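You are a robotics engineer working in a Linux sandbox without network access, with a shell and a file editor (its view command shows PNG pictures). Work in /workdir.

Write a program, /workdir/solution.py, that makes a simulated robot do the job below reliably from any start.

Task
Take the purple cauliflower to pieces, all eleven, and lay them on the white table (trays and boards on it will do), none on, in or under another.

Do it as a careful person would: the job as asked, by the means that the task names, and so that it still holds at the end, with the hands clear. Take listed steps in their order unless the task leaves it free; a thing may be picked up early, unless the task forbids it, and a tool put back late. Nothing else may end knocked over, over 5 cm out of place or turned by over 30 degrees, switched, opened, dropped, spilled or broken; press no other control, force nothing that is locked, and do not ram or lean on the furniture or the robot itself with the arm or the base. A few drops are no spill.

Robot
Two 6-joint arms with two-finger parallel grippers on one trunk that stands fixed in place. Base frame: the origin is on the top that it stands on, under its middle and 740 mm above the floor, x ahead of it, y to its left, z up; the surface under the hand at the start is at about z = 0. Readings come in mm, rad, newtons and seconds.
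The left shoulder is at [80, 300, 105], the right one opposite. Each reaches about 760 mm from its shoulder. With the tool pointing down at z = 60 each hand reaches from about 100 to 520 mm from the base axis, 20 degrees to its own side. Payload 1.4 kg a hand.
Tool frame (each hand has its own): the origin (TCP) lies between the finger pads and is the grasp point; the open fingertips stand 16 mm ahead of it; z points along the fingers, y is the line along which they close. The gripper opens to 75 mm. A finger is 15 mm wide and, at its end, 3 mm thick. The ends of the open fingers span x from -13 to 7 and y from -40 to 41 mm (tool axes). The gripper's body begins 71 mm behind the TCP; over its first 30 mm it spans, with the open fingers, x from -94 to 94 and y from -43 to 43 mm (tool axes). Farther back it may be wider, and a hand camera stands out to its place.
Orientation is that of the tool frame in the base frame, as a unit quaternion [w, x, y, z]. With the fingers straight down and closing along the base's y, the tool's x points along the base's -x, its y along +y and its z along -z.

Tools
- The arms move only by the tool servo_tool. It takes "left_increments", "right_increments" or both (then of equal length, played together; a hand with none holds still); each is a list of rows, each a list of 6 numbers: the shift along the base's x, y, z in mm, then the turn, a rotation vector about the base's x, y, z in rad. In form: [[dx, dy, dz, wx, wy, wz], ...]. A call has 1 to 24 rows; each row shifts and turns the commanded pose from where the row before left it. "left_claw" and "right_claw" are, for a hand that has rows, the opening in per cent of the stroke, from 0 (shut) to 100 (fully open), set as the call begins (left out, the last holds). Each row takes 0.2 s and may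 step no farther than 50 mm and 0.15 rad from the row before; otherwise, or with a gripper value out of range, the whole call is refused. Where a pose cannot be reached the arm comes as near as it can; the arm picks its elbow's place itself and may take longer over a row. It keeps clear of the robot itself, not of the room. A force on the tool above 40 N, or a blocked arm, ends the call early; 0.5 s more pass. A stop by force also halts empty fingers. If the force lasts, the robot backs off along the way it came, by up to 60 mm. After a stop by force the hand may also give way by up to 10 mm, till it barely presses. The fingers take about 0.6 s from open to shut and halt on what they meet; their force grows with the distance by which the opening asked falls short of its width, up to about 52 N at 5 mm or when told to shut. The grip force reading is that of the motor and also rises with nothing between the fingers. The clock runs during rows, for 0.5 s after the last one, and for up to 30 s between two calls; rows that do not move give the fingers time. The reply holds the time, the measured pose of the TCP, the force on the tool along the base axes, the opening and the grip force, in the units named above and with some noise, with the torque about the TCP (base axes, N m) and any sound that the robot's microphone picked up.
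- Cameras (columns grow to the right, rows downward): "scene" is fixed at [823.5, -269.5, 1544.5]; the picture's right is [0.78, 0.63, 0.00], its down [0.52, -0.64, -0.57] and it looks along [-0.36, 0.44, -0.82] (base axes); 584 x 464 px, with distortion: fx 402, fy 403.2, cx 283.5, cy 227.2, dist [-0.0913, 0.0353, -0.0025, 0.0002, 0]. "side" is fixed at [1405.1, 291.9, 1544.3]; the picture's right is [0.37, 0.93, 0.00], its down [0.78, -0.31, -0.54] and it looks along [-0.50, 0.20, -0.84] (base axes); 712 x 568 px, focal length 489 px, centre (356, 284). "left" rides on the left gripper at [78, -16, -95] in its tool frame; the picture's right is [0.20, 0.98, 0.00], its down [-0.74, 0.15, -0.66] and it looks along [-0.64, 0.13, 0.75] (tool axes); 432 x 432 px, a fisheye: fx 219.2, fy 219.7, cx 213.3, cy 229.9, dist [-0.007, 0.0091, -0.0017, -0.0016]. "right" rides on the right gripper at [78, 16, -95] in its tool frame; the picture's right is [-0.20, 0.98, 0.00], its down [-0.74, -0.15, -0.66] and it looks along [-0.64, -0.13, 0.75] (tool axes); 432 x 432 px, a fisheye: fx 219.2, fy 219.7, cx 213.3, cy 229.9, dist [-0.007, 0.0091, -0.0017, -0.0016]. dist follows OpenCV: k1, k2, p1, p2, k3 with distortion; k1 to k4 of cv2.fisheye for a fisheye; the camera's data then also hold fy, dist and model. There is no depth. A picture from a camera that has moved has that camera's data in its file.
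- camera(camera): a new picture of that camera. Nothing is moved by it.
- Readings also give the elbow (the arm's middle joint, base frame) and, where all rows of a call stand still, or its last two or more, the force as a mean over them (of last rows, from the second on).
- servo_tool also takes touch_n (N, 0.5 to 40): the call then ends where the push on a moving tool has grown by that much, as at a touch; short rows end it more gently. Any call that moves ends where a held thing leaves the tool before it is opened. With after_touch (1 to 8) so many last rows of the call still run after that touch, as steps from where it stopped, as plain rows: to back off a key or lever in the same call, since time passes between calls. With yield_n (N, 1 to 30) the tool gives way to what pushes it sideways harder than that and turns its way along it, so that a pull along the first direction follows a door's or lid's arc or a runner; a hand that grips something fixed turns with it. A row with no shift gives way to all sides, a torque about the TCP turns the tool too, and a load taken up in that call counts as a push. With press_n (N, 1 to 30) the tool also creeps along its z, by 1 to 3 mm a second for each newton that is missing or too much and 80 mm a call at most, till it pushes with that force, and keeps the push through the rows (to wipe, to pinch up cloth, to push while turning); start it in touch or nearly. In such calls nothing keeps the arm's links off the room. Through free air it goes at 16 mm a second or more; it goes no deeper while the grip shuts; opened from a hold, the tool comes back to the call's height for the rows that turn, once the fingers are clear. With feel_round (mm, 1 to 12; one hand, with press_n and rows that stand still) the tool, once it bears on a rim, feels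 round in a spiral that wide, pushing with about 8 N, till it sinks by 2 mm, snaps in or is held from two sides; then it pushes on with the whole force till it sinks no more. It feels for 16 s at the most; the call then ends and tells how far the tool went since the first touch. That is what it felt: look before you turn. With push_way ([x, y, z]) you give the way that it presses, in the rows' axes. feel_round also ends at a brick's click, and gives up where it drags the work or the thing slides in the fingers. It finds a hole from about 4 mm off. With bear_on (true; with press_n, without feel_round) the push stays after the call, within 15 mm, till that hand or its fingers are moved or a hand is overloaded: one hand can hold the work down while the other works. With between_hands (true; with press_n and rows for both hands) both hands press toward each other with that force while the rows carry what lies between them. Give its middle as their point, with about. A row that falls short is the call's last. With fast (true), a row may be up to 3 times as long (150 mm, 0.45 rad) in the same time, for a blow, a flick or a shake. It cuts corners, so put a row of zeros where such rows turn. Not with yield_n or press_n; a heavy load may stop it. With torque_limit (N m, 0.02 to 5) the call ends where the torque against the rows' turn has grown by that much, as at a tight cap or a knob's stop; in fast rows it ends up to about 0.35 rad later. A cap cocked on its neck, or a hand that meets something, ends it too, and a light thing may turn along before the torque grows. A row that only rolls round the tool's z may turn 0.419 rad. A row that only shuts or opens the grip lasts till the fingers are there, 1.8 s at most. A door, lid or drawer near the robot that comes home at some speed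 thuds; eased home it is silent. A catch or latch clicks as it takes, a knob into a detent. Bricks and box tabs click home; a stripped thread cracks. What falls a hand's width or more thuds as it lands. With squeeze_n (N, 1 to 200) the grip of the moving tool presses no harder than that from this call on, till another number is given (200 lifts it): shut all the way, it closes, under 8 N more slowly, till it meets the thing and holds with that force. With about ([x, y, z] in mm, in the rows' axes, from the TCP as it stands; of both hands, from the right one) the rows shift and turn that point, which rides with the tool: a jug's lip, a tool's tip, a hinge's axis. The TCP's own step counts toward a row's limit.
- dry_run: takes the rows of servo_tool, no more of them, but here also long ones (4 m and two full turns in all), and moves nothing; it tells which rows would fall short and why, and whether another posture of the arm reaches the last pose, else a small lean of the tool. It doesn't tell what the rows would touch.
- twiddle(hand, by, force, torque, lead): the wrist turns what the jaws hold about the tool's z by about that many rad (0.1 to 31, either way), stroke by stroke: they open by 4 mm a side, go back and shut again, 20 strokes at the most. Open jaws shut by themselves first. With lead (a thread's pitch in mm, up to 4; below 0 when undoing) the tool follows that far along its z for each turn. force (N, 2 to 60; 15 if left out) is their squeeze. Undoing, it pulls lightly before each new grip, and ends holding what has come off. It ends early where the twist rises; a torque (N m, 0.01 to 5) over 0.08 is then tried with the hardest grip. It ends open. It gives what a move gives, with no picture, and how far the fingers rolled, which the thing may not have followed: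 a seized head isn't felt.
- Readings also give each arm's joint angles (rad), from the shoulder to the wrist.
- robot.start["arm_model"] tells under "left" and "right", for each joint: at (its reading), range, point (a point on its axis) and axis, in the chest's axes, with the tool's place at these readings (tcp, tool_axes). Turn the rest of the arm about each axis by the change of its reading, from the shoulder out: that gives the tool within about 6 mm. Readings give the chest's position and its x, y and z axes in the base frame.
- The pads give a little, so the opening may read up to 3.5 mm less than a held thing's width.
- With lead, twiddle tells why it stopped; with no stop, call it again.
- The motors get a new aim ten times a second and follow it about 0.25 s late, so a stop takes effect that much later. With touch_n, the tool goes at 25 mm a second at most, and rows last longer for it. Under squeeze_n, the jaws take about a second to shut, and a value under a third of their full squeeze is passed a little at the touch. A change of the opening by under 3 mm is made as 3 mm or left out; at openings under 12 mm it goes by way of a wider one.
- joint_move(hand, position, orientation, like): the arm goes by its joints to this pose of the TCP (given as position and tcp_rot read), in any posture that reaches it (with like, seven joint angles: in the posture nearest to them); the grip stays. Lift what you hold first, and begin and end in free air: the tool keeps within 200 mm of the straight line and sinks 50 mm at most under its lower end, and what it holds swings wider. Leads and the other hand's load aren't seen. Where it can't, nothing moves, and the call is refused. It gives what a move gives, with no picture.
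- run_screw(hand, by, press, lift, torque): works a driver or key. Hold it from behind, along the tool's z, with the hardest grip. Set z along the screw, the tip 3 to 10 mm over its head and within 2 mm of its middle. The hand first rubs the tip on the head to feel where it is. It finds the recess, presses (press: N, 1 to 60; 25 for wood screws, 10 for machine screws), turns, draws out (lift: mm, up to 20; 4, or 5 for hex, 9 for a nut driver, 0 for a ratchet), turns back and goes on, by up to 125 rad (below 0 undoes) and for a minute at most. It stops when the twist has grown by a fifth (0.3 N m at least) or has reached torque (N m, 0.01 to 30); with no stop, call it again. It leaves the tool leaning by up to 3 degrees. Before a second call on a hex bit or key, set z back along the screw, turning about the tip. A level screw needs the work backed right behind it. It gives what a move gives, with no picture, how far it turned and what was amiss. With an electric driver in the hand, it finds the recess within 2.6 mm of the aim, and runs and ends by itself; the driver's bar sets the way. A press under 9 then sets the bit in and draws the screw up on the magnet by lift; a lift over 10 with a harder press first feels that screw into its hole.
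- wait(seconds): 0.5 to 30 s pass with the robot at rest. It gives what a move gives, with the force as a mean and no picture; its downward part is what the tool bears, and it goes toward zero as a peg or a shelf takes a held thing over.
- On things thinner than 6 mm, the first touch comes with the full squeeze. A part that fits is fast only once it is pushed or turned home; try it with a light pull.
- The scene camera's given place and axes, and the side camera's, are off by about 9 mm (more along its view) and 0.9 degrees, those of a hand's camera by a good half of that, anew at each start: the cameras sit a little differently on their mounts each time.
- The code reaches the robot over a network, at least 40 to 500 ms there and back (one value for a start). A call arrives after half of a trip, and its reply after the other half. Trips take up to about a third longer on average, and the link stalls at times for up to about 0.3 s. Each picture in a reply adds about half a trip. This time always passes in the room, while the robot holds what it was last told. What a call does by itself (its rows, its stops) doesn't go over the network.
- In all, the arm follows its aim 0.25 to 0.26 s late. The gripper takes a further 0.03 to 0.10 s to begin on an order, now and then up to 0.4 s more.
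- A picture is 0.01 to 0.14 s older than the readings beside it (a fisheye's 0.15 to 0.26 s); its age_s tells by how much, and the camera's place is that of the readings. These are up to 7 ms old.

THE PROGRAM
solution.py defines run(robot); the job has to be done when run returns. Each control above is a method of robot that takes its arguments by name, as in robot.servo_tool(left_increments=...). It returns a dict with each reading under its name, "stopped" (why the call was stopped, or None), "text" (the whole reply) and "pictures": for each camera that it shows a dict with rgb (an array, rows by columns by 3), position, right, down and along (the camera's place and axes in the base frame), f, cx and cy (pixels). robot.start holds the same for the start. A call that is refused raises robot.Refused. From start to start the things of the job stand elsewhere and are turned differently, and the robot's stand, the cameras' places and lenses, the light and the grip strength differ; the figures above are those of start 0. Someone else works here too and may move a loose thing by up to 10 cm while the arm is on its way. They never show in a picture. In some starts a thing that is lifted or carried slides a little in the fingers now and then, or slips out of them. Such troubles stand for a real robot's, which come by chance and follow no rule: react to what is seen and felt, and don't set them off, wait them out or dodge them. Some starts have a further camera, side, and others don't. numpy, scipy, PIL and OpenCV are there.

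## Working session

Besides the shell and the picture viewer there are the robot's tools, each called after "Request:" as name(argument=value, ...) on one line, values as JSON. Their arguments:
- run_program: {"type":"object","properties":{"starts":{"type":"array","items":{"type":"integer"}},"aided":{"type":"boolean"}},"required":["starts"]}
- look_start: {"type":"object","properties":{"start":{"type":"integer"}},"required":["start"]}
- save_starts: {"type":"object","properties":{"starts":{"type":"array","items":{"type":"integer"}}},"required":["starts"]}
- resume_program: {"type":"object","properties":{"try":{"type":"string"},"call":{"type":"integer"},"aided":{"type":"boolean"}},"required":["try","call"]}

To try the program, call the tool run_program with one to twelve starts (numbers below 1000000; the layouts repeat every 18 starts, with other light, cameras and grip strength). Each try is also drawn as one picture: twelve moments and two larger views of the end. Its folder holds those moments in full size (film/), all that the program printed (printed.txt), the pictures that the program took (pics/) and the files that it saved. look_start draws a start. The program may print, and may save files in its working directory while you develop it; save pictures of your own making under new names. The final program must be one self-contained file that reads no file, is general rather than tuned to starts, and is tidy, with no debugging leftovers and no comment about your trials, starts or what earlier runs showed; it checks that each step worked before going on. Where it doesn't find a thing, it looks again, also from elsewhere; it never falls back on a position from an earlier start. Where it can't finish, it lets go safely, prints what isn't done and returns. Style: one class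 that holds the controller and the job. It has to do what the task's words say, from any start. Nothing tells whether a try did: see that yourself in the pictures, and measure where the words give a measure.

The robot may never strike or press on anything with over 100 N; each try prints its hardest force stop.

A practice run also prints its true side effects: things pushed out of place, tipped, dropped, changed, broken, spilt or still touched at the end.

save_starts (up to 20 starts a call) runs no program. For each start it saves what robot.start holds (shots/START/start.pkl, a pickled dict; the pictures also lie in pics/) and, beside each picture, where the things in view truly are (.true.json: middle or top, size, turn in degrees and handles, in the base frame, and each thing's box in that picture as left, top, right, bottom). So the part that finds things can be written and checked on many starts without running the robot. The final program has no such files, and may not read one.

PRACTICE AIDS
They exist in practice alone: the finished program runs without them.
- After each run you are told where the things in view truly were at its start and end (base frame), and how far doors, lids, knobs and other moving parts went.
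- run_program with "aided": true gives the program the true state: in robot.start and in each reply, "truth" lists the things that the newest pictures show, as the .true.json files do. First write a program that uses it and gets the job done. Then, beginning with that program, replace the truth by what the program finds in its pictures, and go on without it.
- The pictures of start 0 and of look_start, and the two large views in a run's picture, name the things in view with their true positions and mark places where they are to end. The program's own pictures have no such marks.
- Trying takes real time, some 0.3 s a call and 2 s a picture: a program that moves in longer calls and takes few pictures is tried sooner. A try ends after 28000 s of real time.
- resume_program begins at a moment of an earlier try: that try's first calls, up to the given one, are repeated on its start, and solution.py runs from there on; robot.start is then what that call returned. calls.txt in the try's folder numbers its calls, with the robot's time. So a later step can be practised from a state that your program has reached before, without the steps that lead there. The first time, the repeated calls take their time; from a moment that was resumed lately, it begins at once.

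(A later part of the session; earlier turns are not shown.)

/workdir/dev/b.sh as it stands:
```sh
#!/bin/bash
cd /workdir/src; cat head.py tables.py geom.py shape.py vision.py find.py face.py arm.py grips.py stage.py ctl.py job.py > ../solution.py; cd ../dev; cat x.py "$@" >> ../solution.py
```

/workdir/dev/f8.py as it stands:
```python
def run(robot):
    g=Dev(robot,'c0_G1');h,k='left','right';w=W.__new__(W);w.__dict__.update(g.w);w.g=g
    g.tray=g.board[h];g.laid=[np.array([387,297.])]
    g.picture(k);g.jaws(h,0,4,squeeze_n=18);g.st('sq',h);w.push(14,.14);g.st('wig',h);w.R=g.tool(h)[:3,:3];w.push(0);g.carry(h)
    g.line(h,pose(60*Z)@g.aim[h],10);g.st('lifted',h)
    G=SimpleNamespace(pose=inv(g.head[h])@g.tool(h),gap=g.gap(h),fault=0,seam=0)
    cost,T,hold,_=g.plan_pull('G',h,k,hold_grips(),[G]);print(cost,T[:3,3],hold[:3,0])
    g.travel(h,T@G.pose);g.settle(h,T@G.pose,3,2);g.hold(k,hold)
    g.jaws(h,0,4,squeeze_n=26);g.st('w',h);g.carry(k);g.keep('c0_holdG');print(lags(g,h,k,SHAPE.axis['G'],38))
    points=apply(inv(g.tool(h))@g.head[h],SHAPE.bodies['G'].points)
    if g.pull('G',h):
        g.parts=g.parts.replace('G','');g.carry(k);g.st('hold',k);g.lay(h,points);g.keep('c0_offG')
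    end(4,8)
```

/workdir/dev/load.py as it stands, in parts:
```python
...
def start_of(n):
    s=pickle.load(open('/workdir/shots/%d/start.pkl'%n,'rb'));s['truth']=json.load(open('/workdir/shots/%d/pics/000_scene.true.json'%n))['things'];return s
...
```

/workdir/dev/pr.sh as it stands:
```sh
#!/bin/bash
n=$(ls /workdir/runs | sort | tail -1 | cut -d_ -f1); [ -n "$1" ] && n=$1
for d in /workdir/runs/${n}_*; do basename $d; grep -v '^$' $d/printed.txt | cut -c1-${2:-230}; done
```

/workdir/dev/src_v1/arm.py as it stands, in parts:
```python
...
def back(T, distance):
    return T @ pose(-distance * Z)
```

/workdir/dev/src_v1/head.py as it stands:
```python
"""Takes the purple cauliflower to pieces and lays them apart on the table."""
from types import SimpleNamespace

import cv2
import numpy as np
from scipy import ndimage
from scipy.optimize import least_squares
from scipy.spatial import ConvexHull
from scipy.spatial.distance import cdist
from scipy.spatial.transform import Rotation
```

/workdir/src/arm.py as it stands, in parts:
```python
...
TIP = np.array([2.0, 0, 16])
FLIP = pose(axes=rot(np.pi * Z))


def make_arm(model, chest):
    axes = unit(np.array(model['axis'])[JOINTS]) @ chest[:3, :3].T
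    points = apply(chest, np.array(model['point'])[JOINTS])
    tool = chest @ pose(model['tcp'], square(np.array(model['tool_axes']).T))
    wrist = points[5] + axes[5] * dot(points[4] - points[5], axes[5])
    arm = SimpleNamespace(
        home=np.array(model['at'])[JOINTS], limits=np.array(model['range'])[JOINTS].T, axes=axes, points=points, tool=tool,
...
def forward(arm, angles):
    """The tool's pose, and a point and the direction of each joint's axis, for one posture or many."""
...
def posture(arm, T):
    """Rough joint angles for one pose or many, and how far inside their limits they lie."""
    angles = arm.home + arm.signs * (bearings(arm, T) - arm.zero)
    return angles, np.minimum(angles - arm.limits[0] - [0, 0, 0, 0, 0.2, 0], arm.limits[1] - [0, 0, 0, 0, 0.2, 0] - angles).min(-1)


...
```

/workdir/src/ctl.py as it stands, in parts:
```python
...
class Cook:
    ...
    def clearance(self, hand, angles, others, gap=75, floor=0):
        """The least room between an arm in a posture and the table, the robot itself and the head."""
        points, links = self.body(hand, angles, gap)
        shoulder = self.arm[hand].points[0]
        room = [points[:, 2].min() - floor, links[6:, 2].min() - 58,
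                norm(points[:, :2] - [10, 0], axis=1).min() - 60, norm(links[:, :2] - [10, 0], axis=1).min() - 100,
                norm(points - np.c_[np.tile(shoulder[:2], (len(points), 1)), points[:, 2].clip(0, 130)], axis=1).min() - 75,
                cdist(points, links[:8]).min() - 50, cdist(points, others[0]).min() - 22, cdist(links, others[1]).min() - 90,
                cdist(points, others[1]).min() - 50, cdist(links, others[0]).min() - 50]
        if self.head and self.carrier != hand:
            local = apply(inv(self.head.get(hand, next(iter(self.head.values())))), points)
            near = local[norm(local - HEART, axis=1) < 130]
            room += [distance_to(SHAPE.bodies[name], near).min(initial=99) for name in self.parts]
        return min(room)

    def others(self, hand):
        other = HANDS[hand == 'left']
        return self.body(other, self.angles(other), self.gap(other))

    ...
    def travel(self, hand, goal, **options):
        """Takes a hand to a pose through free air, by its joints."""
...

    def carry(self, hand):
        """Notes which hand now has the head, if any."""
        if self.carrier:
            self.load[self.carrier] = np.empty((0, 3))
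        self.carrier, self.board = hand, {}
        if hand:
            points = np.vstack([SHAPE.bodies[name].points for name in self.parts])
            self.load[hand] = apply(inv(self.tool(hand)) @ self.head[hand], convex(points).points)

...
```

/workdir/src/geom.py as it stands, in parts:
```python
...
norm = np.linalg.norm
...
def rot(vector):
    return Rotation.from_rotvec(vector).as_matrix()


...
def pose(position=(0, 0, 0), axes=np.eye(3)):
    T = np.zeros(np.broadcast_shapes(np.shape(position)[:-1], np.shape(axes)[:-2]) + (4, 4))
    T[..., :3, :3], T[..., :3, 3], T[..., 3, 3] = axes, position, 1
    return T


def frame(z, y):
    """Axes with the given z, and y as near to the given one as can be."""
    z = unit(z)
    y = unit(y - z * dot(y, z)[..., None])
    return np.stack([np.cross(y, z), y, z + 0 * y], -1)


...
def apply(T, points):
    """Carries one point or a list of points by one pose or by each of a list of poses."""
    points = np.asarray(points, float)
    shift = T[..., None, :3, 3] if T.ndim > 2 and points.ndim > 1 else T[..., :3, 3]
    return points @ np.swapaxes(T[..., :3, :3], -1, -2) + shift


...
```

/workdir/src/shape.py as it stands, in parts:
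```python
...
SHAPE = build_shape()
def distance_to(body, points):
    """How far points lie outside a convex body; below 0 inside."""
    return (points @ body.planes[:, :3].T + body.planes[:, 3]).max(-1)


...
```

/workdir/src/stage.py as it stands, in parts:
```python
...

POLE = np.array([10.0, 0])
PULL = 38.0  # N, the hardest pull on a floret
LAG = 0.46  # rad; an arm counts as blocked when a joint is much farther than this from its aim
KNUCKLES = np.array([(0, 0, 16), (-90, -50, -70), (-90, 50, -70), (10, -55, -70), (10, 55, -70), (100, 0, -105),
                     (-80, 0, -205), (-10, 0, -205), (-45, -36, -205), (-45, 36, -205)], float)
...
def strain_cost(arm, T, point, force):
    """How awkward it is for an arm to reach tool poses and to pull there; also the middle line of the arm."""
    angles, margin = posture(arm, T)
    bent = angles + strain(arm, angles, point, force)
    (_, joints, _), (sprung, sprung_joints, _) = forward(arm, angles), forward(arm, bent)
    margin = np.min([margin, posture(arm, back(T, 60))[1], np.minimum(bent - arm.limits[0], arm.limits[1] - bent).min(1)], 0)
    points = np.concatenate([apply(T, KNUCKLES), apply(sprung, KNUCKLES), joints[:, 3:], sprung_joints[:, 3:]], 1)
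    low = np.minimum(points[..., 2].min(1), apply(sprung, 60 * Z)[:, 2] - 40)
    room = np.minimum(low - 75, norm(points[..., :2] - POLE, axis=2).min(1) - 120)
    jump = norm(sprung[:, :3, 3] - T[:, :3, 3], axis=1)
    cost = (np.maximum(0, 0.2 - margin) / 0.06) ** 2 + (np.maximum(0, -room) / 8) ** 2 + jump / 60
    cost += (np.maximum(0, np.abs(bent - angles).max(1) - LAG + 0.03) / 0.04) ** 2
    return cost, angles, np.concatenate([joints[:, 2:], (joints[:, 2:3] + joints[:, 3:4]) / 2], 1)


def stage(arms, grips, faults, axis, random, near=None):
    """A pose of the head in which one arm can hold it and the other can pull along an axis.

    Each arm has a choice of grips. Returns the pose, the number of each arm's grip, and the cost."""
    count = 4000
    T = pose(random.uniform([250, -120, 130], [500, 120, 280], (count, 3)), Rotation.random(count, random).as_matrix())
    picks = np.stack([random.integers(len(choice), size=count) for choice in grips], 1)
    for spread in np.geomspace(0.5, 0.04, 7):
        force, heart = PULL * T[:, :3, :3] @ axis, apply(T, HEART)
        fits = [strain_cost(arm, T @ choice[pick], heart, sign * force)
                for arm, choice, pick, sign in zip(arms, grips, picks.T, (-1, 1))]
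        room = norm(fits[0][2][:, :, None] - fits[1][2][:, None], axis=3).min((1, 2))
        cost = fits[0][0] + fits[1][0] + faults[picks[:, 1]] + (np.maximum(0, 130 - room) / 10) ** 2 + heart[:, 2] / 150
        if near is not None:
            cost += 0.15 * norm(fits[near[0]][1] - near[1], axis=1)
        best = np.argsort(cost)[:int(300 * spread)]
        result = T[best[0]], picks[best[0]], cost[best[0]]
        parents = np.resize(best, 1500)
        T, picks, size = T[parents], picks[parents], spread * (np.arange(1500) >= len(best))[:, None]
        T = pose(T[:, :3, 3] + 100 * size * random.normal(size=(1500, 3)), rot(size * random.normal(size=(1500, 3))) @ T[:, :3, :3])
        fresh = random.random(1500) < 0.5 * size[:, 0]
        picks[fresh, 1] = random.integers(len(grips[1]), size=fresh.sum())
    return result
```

View /workdir/tmp/a.png

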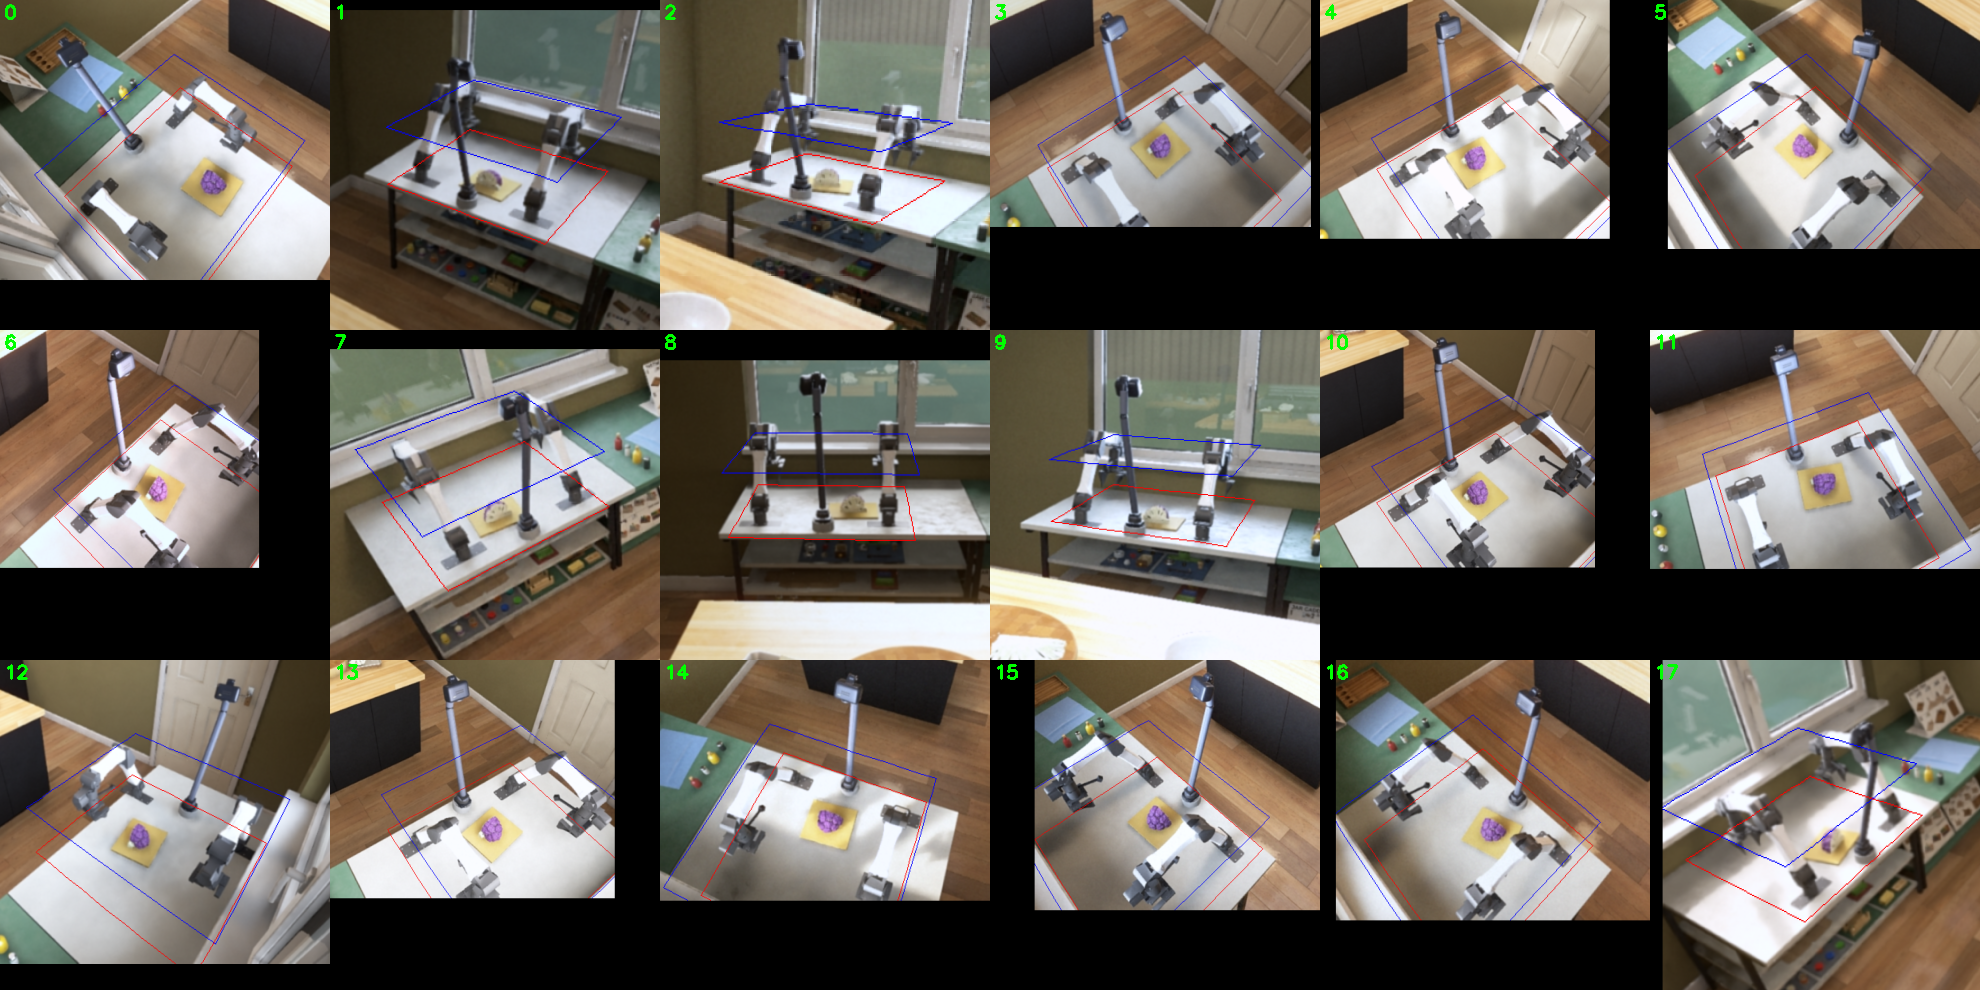

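```bash
cd /workdir && python3 - <<'E'
s=open('src/arm.py').read()
s=s.replace("FLIP = pose(axes=rot(np.pi * Z))\n","""FLIP = pose(axes=rot(np.pi * Z))
POLE = np.array([10.0, 0])


def elbow_room(points):
    \"\"\"How far points lie inside the space over the table that is free of walls, and from the robot's pole.\"\"\"
    return np.min([700 - points[..., 0], 425 - np.abs(points[..., 1]), points[..., 0] + 190,
                   norm(points[..., :2] - POLE, axis=-1) - 55], 0).min(-1)
""")
open('src/arm.py','w').write(s)
s=open('src/stage.py').read()
s=s.replace("POLE = np.array([10.0, 0])\n","")
s=s.replace("""    points = np.concatenate([apply(T, KNUCKLES), apply(sprung, KNUCKLES), joints[:, 3:], sprung_joints[:, 3:]], 1)
    low = np.minimum(points[..., 2].min(1), apply(sprung, 60 * Z)[:, 2] - 40)
    room = np.minimum(low - 75, norm(points[..., :2] - POLE, axis=2).min(1) - 120)
""","""    away, away_margin = posture(arm, back(T, 60))
    margin = np.min([margin, away_margin, np.minimum(bent - arm.limits[0], arm.limits[1] - bent).min(1)], 0)
    points = np.concatenate([apply(T, KNUCKLES), apply(sprung, KNUCKLES), apply(sprung, [[0, 0, 70]])], 1)
    links = np.concatenate([joints[:, 2:], sprung_joints[:, 2:], forward(arm, away)[1][:, 2:]], 1)
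    room = np.min([points[..., 2].min(1) - 80, links[..., 2].min(1) - 110, elbow_room(points) - 30, elbow_room(links) - 60], 0)
""")
s=s.replace("    margin = np.min([margin, posture(arm, back(T, 60))[1], np.minimum(bent - arm.limits[0], arm.limits[1] - bent).min(1)], 0)\n","")
s=s.replace("+ heart[:, 2] / 150","+ heart[:, 2] / 150\n        cost += (heart[:, 1] / 150) ** 2")
open('src/stage.py','w').write(s)
s=open('src/ctl.py').read()
s=s.replace("""                norm(points[:, :2] - [10, 0], axis=1).min() - 60, norm(links[:, :2] - [10, 0], axis=1).min() - 100,
""","""                elbow_room(points), elbow_room(links) - 35,
""")
s=s.replace("cdist(points, others[0]).min() - 22, cdist(links, others[1]).min() - 90,","cdist(points, others[0]).min() - 35, cdist(links, others[1]).min() - 100,")
s=s.replace("cdist(points, others[1]).min() - 50, cdist(links, others[0]).min() - 50]","cdist(points, others[1]).min() - 60, cdist(links, others[0]).min() - 60]")
s=s.replace("distance_to(SHAPE.bodies[name], near).min(initial=99) for","distance_to(SHAPE.bodies[name], near).min(initial=99) - 10 for")
s=s.replace("""    def carry(self""","""    def park(self, hand):
        \"\"\"Takes a hand up to its own side.\"\"\"
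        base = self.arm[hand].points[0]
        self.travel(hand, pose([base[0] + 330, 1.05 * base[1], 250], frame([0.7, 0, -0.7], Y)))

    def carry(self""")
open('src/ctl.py','w').write(s)
E
sed -i 's/^    g.picture(k);g.jaws(h,0,4,squeeze_n=18)/    g.picture(k);g.park(k);g.jaws(h,0,4,squeeze_n=18)/' dev/f8.py; dev/b.sh f8.py; python3 dev/t3.py | head -8; python3 -c "
exec(open('/workdir/dev/load.py').read())
s=start_of(0);a=make_arm(s['arm_model']['right'],pose(s['chest position'],np.array(s['chest axes']).T));q,m=posture(a,pose([390,-315,250],frame([0.7,0,-0.7],Y)));print(q,m,forward(a,q)[1])"
```

```text
B cost 8.1 fault 0.0 [0 1] [419. -41. 119.] z[-0.1, 0.9, -0.4] m0.21 jump 192 lag 0.48 q5 -1.1 z[0.5, -0.7, -0.5] m0.24 jump 108 lag 0.32 q5 0.1 0.4s
A cost 8.2 fault 1.2 [ 0 18] [445. -72. 191.] z[0.1, 0.9, -0.4] m0.23 jump 179 lag 0.47 q5 -1.1 z[0.9, -0.2, -0.2] m0.46 jump 64 lag 0.15 q5 0.9 0.3s
C cost 5.4 fault 0.4 [0 0] [293. -14. 246.] z[0.3, 0.8, -0.6] m0.23 jump 155 lag 0.39 q5 -0.5 z[0.2, -0.9, -0.3] m0.40 jump 44 lag 0.09 q5 -0.9 0.4s
I cost 11.5 fault 7.4 [ 0 10] [216.  51. 141.] z[-0.6, 0.7, -0.4] m0.18 jump 80 lag 0.44 q5 -1.2 z[0.1, -0.7, -0.7] m0.68 jump 87 lag 0.36 q5 -0.7 0.3s
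J cost 6.3 fault 3.0 [ 0 10] [234. -53. 195.] z[-0.1, 0.9, -0.4] m0.36 jump 86 lag 0.29 q5 -1.0 z[0.2, -1.0, -0.1] m0.44 jump 23 lag 0.09 q5 -0.7 0.3s
H cost 4.8 fault 1.7 [0 1] [266. -32. 196.] z[0.2, 1.0, -0.1] m0.40 jump 86 lag 0.25 q5 -0.9 z[0.3, -1.0, 0.0] m0.34 jump 15 lag 0.07 q5 -0.8 0.3s
F cost 3.6 fault 0.5 [0 2] [202. -81. 196.] z[0.2, 0.9, -0.5] m0.45 jump 56 lag 0.18 q5 -0.8 z[0.0, -1.0, -0.1] m0.40 jump 36 lag 0.12 q5 -0.8 0.3s
E cost 3.9 fault 0.5 [ 0 27] [212. -27. 211.] z[-0.3, 0.8, -0.5] m0.32 jump 85 lag 0.36 q5 -1.0 z[-0.1, -0.9, -0.4] m0.27 jump 35 lag 0.10 q5 -1.1 0.3s
[-0.1 -0.2  1.7  0.9  1.5 -0. ] 0.6253542991302437 [[  60.1 -299.9   64.2]
 [  80.1 -301.2  105.1]
 [  16.1 -297.2  361.2]
 [ 251.3 -311.7  451.1]
 [ 331.4 -316.8  426.6]
 [ 328.5 -315.   373.8]]
```

Request:
resume_program(try="079_start0", call=98)

```text
start 0: the program ran to its end; ended at 209 s after 40 calls; force stops 0; side effects: cf core is still touched; picture: runs/082_start0/film.png
truly, at the start (base frame, mm): white table top [468.0, -45.0, 0.0], turned 0.0 degrees; purple cauliflower middle [436.0, 103.0, 31.0], turned 4.0 degrees; purple floret middle [498.0, 108.0, 30.0], turned 4.0 degrees; purple floret middle [487.0, 105.0, 55.0], turned 4.0 degrees; purple floret middle [488.0, 82.0, 33.0], turned 4.0 degrees; purple floret middle [461.0, 104.0, 71.0], turned 4.0 degrees; purple floret middle [467.0, 81.0, 56.0], turned 4.0 degrees; purple floret middle [464.0, 65.0, 32.0], turned 4.0 degrees; purple floret middle [435.0, 95.0, 67.0], turned 4.0 degrees; purple floret middle [438.0, 69.0, 38.0], turned 4.0 degrees; purple floret middle [417.0, 98.0, 55.0], turned 4.0 degrees; purple floret middle [419.0, 80.0, 35.0], turned 4.0 degrees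; yellow parts board middle [458.0, 87.0, 6.0], turned -176.0 degrees
truly, at the end (base frame, mm): white table top [468.0, -45.0, 0.0], turned 0.0 degrees; purple cauliflower middle [490.0, -107.0, 108.0], turned -87.0 degrees; purple floret middle [493.0, -129.0, 51.0], turned -87.0 degrees; purple floret middle [468.0, -120.0, 59.0], turned -87.0 degrees; purple floret middle [492.0, -102.0, 53.0], turned -88.0 degrees; purple floret middle [387.0, 297.0, 27.0], turned -97.0 degrees; purple floret middle [470.0, -90.0, 71.0], turned -87.0 degrees; purple floret middle [496.0, -79.0, 72.0], turned -87.0 degrees; purple floret middle [499.0, 282.0, 20.0], turned -88.0 degrees; purple floret middle [489.0, -74.0, 97.0], turned -87.0 degrees; purple floret middle [467.0, -93.0, 124.0], turned -87.0 degrees; purple floret middle [490.0, -79.0, 119.0], turned -87.0 degrees; yellow parts board middle [458.0, 87.0, 6.0], turned -176.0 degrees
```

```bash
cd /workdir && dev/pr.sh | grep -v "^  File\|\^\^\|~~" | head -60
```

```text
082_start0
sq tips [  8.8 -14.7  69.8] [-15.1 -14.8  64. ] z [0.23, 0.26, -0.94] g21.6/15 F [-1. -1. 10.] a0.66 
wig tips [  9.5 -14.1  69. ] [-14.2 -14.   63. ] z [0.24, 0.25, -0.94] g21.4/14 F [-1. -1. 14.] a0.64 
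lifted tips [  7.2 -16.3  70. ] [-16.4 -15.7  63. ] z [0.28, 0.26, -0.92] g21.6/14 F [-2. -3. -5.] a0.65 
4.37850505437115 [446.5 -73.3 145.2] [-1.  -0.3  0. ]
in tips [ 16.5 -17.3  48.3] [ 16.5 -17.4 -12.7] z [0.25, -0.97, 0.0] g58.0/0 F [ 0.  0. -2.]  
shut tips [ 15.9 -17.   37.6] [ 15.6 -16.8  -2.2] z [0.24, -0.97, -0.01] g36.8/44 F [-0.  1. -1.] a0.51 
w tips [  8.  -15.7  69.7] [-15.  -15.8  64.2] z [0.22, 0.25, -0.94] g20.7/23 F [ 2. -1. -0.] a0.69 
KEEP c0_holdG call 128
[np.float64(0.48803944618037737), np.float64(0.25100122918858203)]
   F 14 [-3. -3.  5.] 13 12 20.7 36.8 0
   F 22 [-4. -4.  7.] 21 19 20.7 36.8 0
   F 26 [-59. -22.  98.] 1 2 20.5 36.8 1
hold tips [ 16.1 -16.9  37.8] [ 15.9 -16.6  -2. ] z [0.24, -0.97, -0.01] g36.8/44 F [0. 1. 2.] a0.34 heard: pop
lay [506. 279.] low -4 gap 20.5 F [ 0. -0.  1.]
KEEP c0_offG call 138
```

```bash
cd /workdir; ls; ls src dev; wc -l src/*.py; cat dev/b.sh dev/pr.sh; cat src/head.py src/geom.py
```

```text
dev
pics
runs
shots
solution.py
src
start0
tmp
dev:
an1.py
an2.py
an3.py
an4.py
an5.py
an6.py
b.sh
base.py
build.sh
c0.pkl
c0D.pkl
c0_B.pkl
c0_B1.pkl
c0_Din.pkl
c0_Dpop.pkl
c0_G1.pkl
c0_hold.pkl
c0_hold2.pkl
c0_holdG.pkl
c0_near.pkl
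c0_noD.pkl
c0_noDB.pkl
c0_offB.pkl
c0_offG.pkl
cells.pkl
dome.pkl
e1.py
e10.py
e11.py
e12.py
e13.py
e14.py
e15.py
e16.py
e17.py
e18.py
e19.py
e2.py
e20.py
e21.py
e22.py
e23.py
e24.py
e25.py
e26.py
e27.py
e28.py
e29.py
e3.py
e30.py
e31.py
e4.py
e5.py
e6.py
e7.py
e8.py
e9.py
f1.py
f10.py
f2.py
f3.py
f4.py
f5.py
f6.py
f7.py
f8.py
f9.py
face363.pkl
face434.pkl
fake.py
geo.py
hull.pkl
hull.py
kin.py
lastpics.sh
lib.py
lib2.py
load.py
mktab.py
mktab2.py
model.py
mont.py
pr.sh
rect.pkl
s12_J.pkl
s2_A.pkl
s2_A2.pkl
s2_B.pkl
s2_DE.pkl
s2_Drim.pkl
s2_hold.pkl
s2_noB.pkl
s2_over.pkl
s2_over2.pkl
s2_pop.pkl
s2_pry.pkl
s_B.pkl
s_B2.pkl
s_B8.pkl
s_D.pkl
s_hold.pkl
s_hold7.pkl
src_v1
st1.py
st2.py
st3.py
st4.py
stereo.pkl
t1.py
t10.py
t2.py
t3.py
t4.py
t5.py
t6.py
t7.py
t8.py
t9.py
tab.pkl
top.py
views4.pkl
views_all.pkl
vis.py
w184.pkl
w435.pkl
ws.py
x.py

src:
arm.py
ctl.py
face.py
find.py
geom.py
grips.py
head.py
job.py
shape.py
stage.py
tables.py
vision.py
  114 src/arm.py
  235 src/ctl.py
   66 src/face.py
   90 src/find.py
   74 src/geom.py
   79 src/grips.py
   12 src/head.py
  142 src/job.py
   94 src/shape.py
   56 src/stage.py
   99 src/tables.py
  183 src/vision.py
 1244 total
#!/bin/bash
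cd /workdir/src; cat head.py tables.py geom.py shape.py vision.py find.py face.py arm.py grips.py stage.py ctl.py job.py > ../solution.py; cd ../dev; cat x.py "$@" >> ../solution.py
#!/bin/bash
n=$(ls /workdir/runs | sort | tail -1 | cut -d_ -f1); [ -n "$1" ] && n=$1
for d in /workdir/runs/${n}_*; do basename $d; grep -v '^$' $d/printed.txt | cut -c1-${2:-230}; done
"""Takes the purple cauliflower to pieces and lays them apart on the table."""
import functools
from types import SimpleNamespace

import cv2
import numpy as np
from scipy import ndimage
from scipy.optimize import least_squares
from scipy.spatial import ConvexHull
from scipy.spatial.distance import cdist
from scipy.spatial.transform import Rotation



# ---------------------------------------------------------------- geometry

X, Y, Z = np.eye(3)
inv = np.linalg.inv
norm = np.linalg.norm


def unit(v):
    v = np.asarray(v, float)
    return v / (norm(v, axis=-1, keepdims=True) + 1e-12)


def dot(a, b):
    return (a * b).sum(-1)


def rot(vector):
    return Rotation.from_rotvec(vector).as_matrix()


def rotvec(matrix):
    return Rotation.from_matrix(matrix[..., :3, :3]).as_rotvec()


def pose(position=(0, 0, 0), axes=np.eye(3)):
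    T = np.zeros(np.broadcast_shapes(np.shape(position)[:-1], np.shape(axes)[:-2]) + (4, 4))
    T[..., :3, :3], T[..., :3, 3], T[..., 3, 3] = axes, position, 1
    return T


def frame(z, y):
    """Axes with the given z, and y as near to the given one as can be."""
    z = unit(z)
    y = unit(y - z * dot(y, z)[..., None])
    return np.stack([np.cross(y, z), y, z + 0 * y], -1)


def square(axes):
    u, _, v = np.linalg.svd(np.asarray(axes, float))
    return u @ v


def apply(T, points):
    """Carries one point or a list of points by one pose or by each of a list of poses."""
    points = np.asarray(points, float)
    shift = T[..., None, :3, 3] if T.ndim > 2 and points.ndim > 1 else T[..., :3, 3]
    return points @ np.swapaxes(T[..., :3, :3], -1, -2) + shift


def about(point, turn):
    """The motion that turns round a point by a rotation vector."""
    R = rot(turn)
    return pose(point - R @ point, R)


def shifted(T, A, B):
    """A pose shifted and turned on the spot by as much as it takes from A to B."""
    return pose(T[:3, 3] + B[:3, 3] - A[:3, 3], square(B[:3, :3] @ A[:3, :3].T @ T[:3, :3]))


def between(A, B, share):
    turn = rotvec(B[:3, :3] @ A[:3, :3].T)
    return pose(A[:3, 3] + share * (B[:3, 3] - A[:3, 3]), rot(share * turn) @ A[:3, :3])


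def apart(A, B):
    """Distance and angle between two poses."""
    return norm(A[:3, 3] - B[:3, 3]), norm(rotvec(B[:3, :3] @ A[:3, :3].T))


def back(T, distance):
    return T @ pose(-distance * Z)
```

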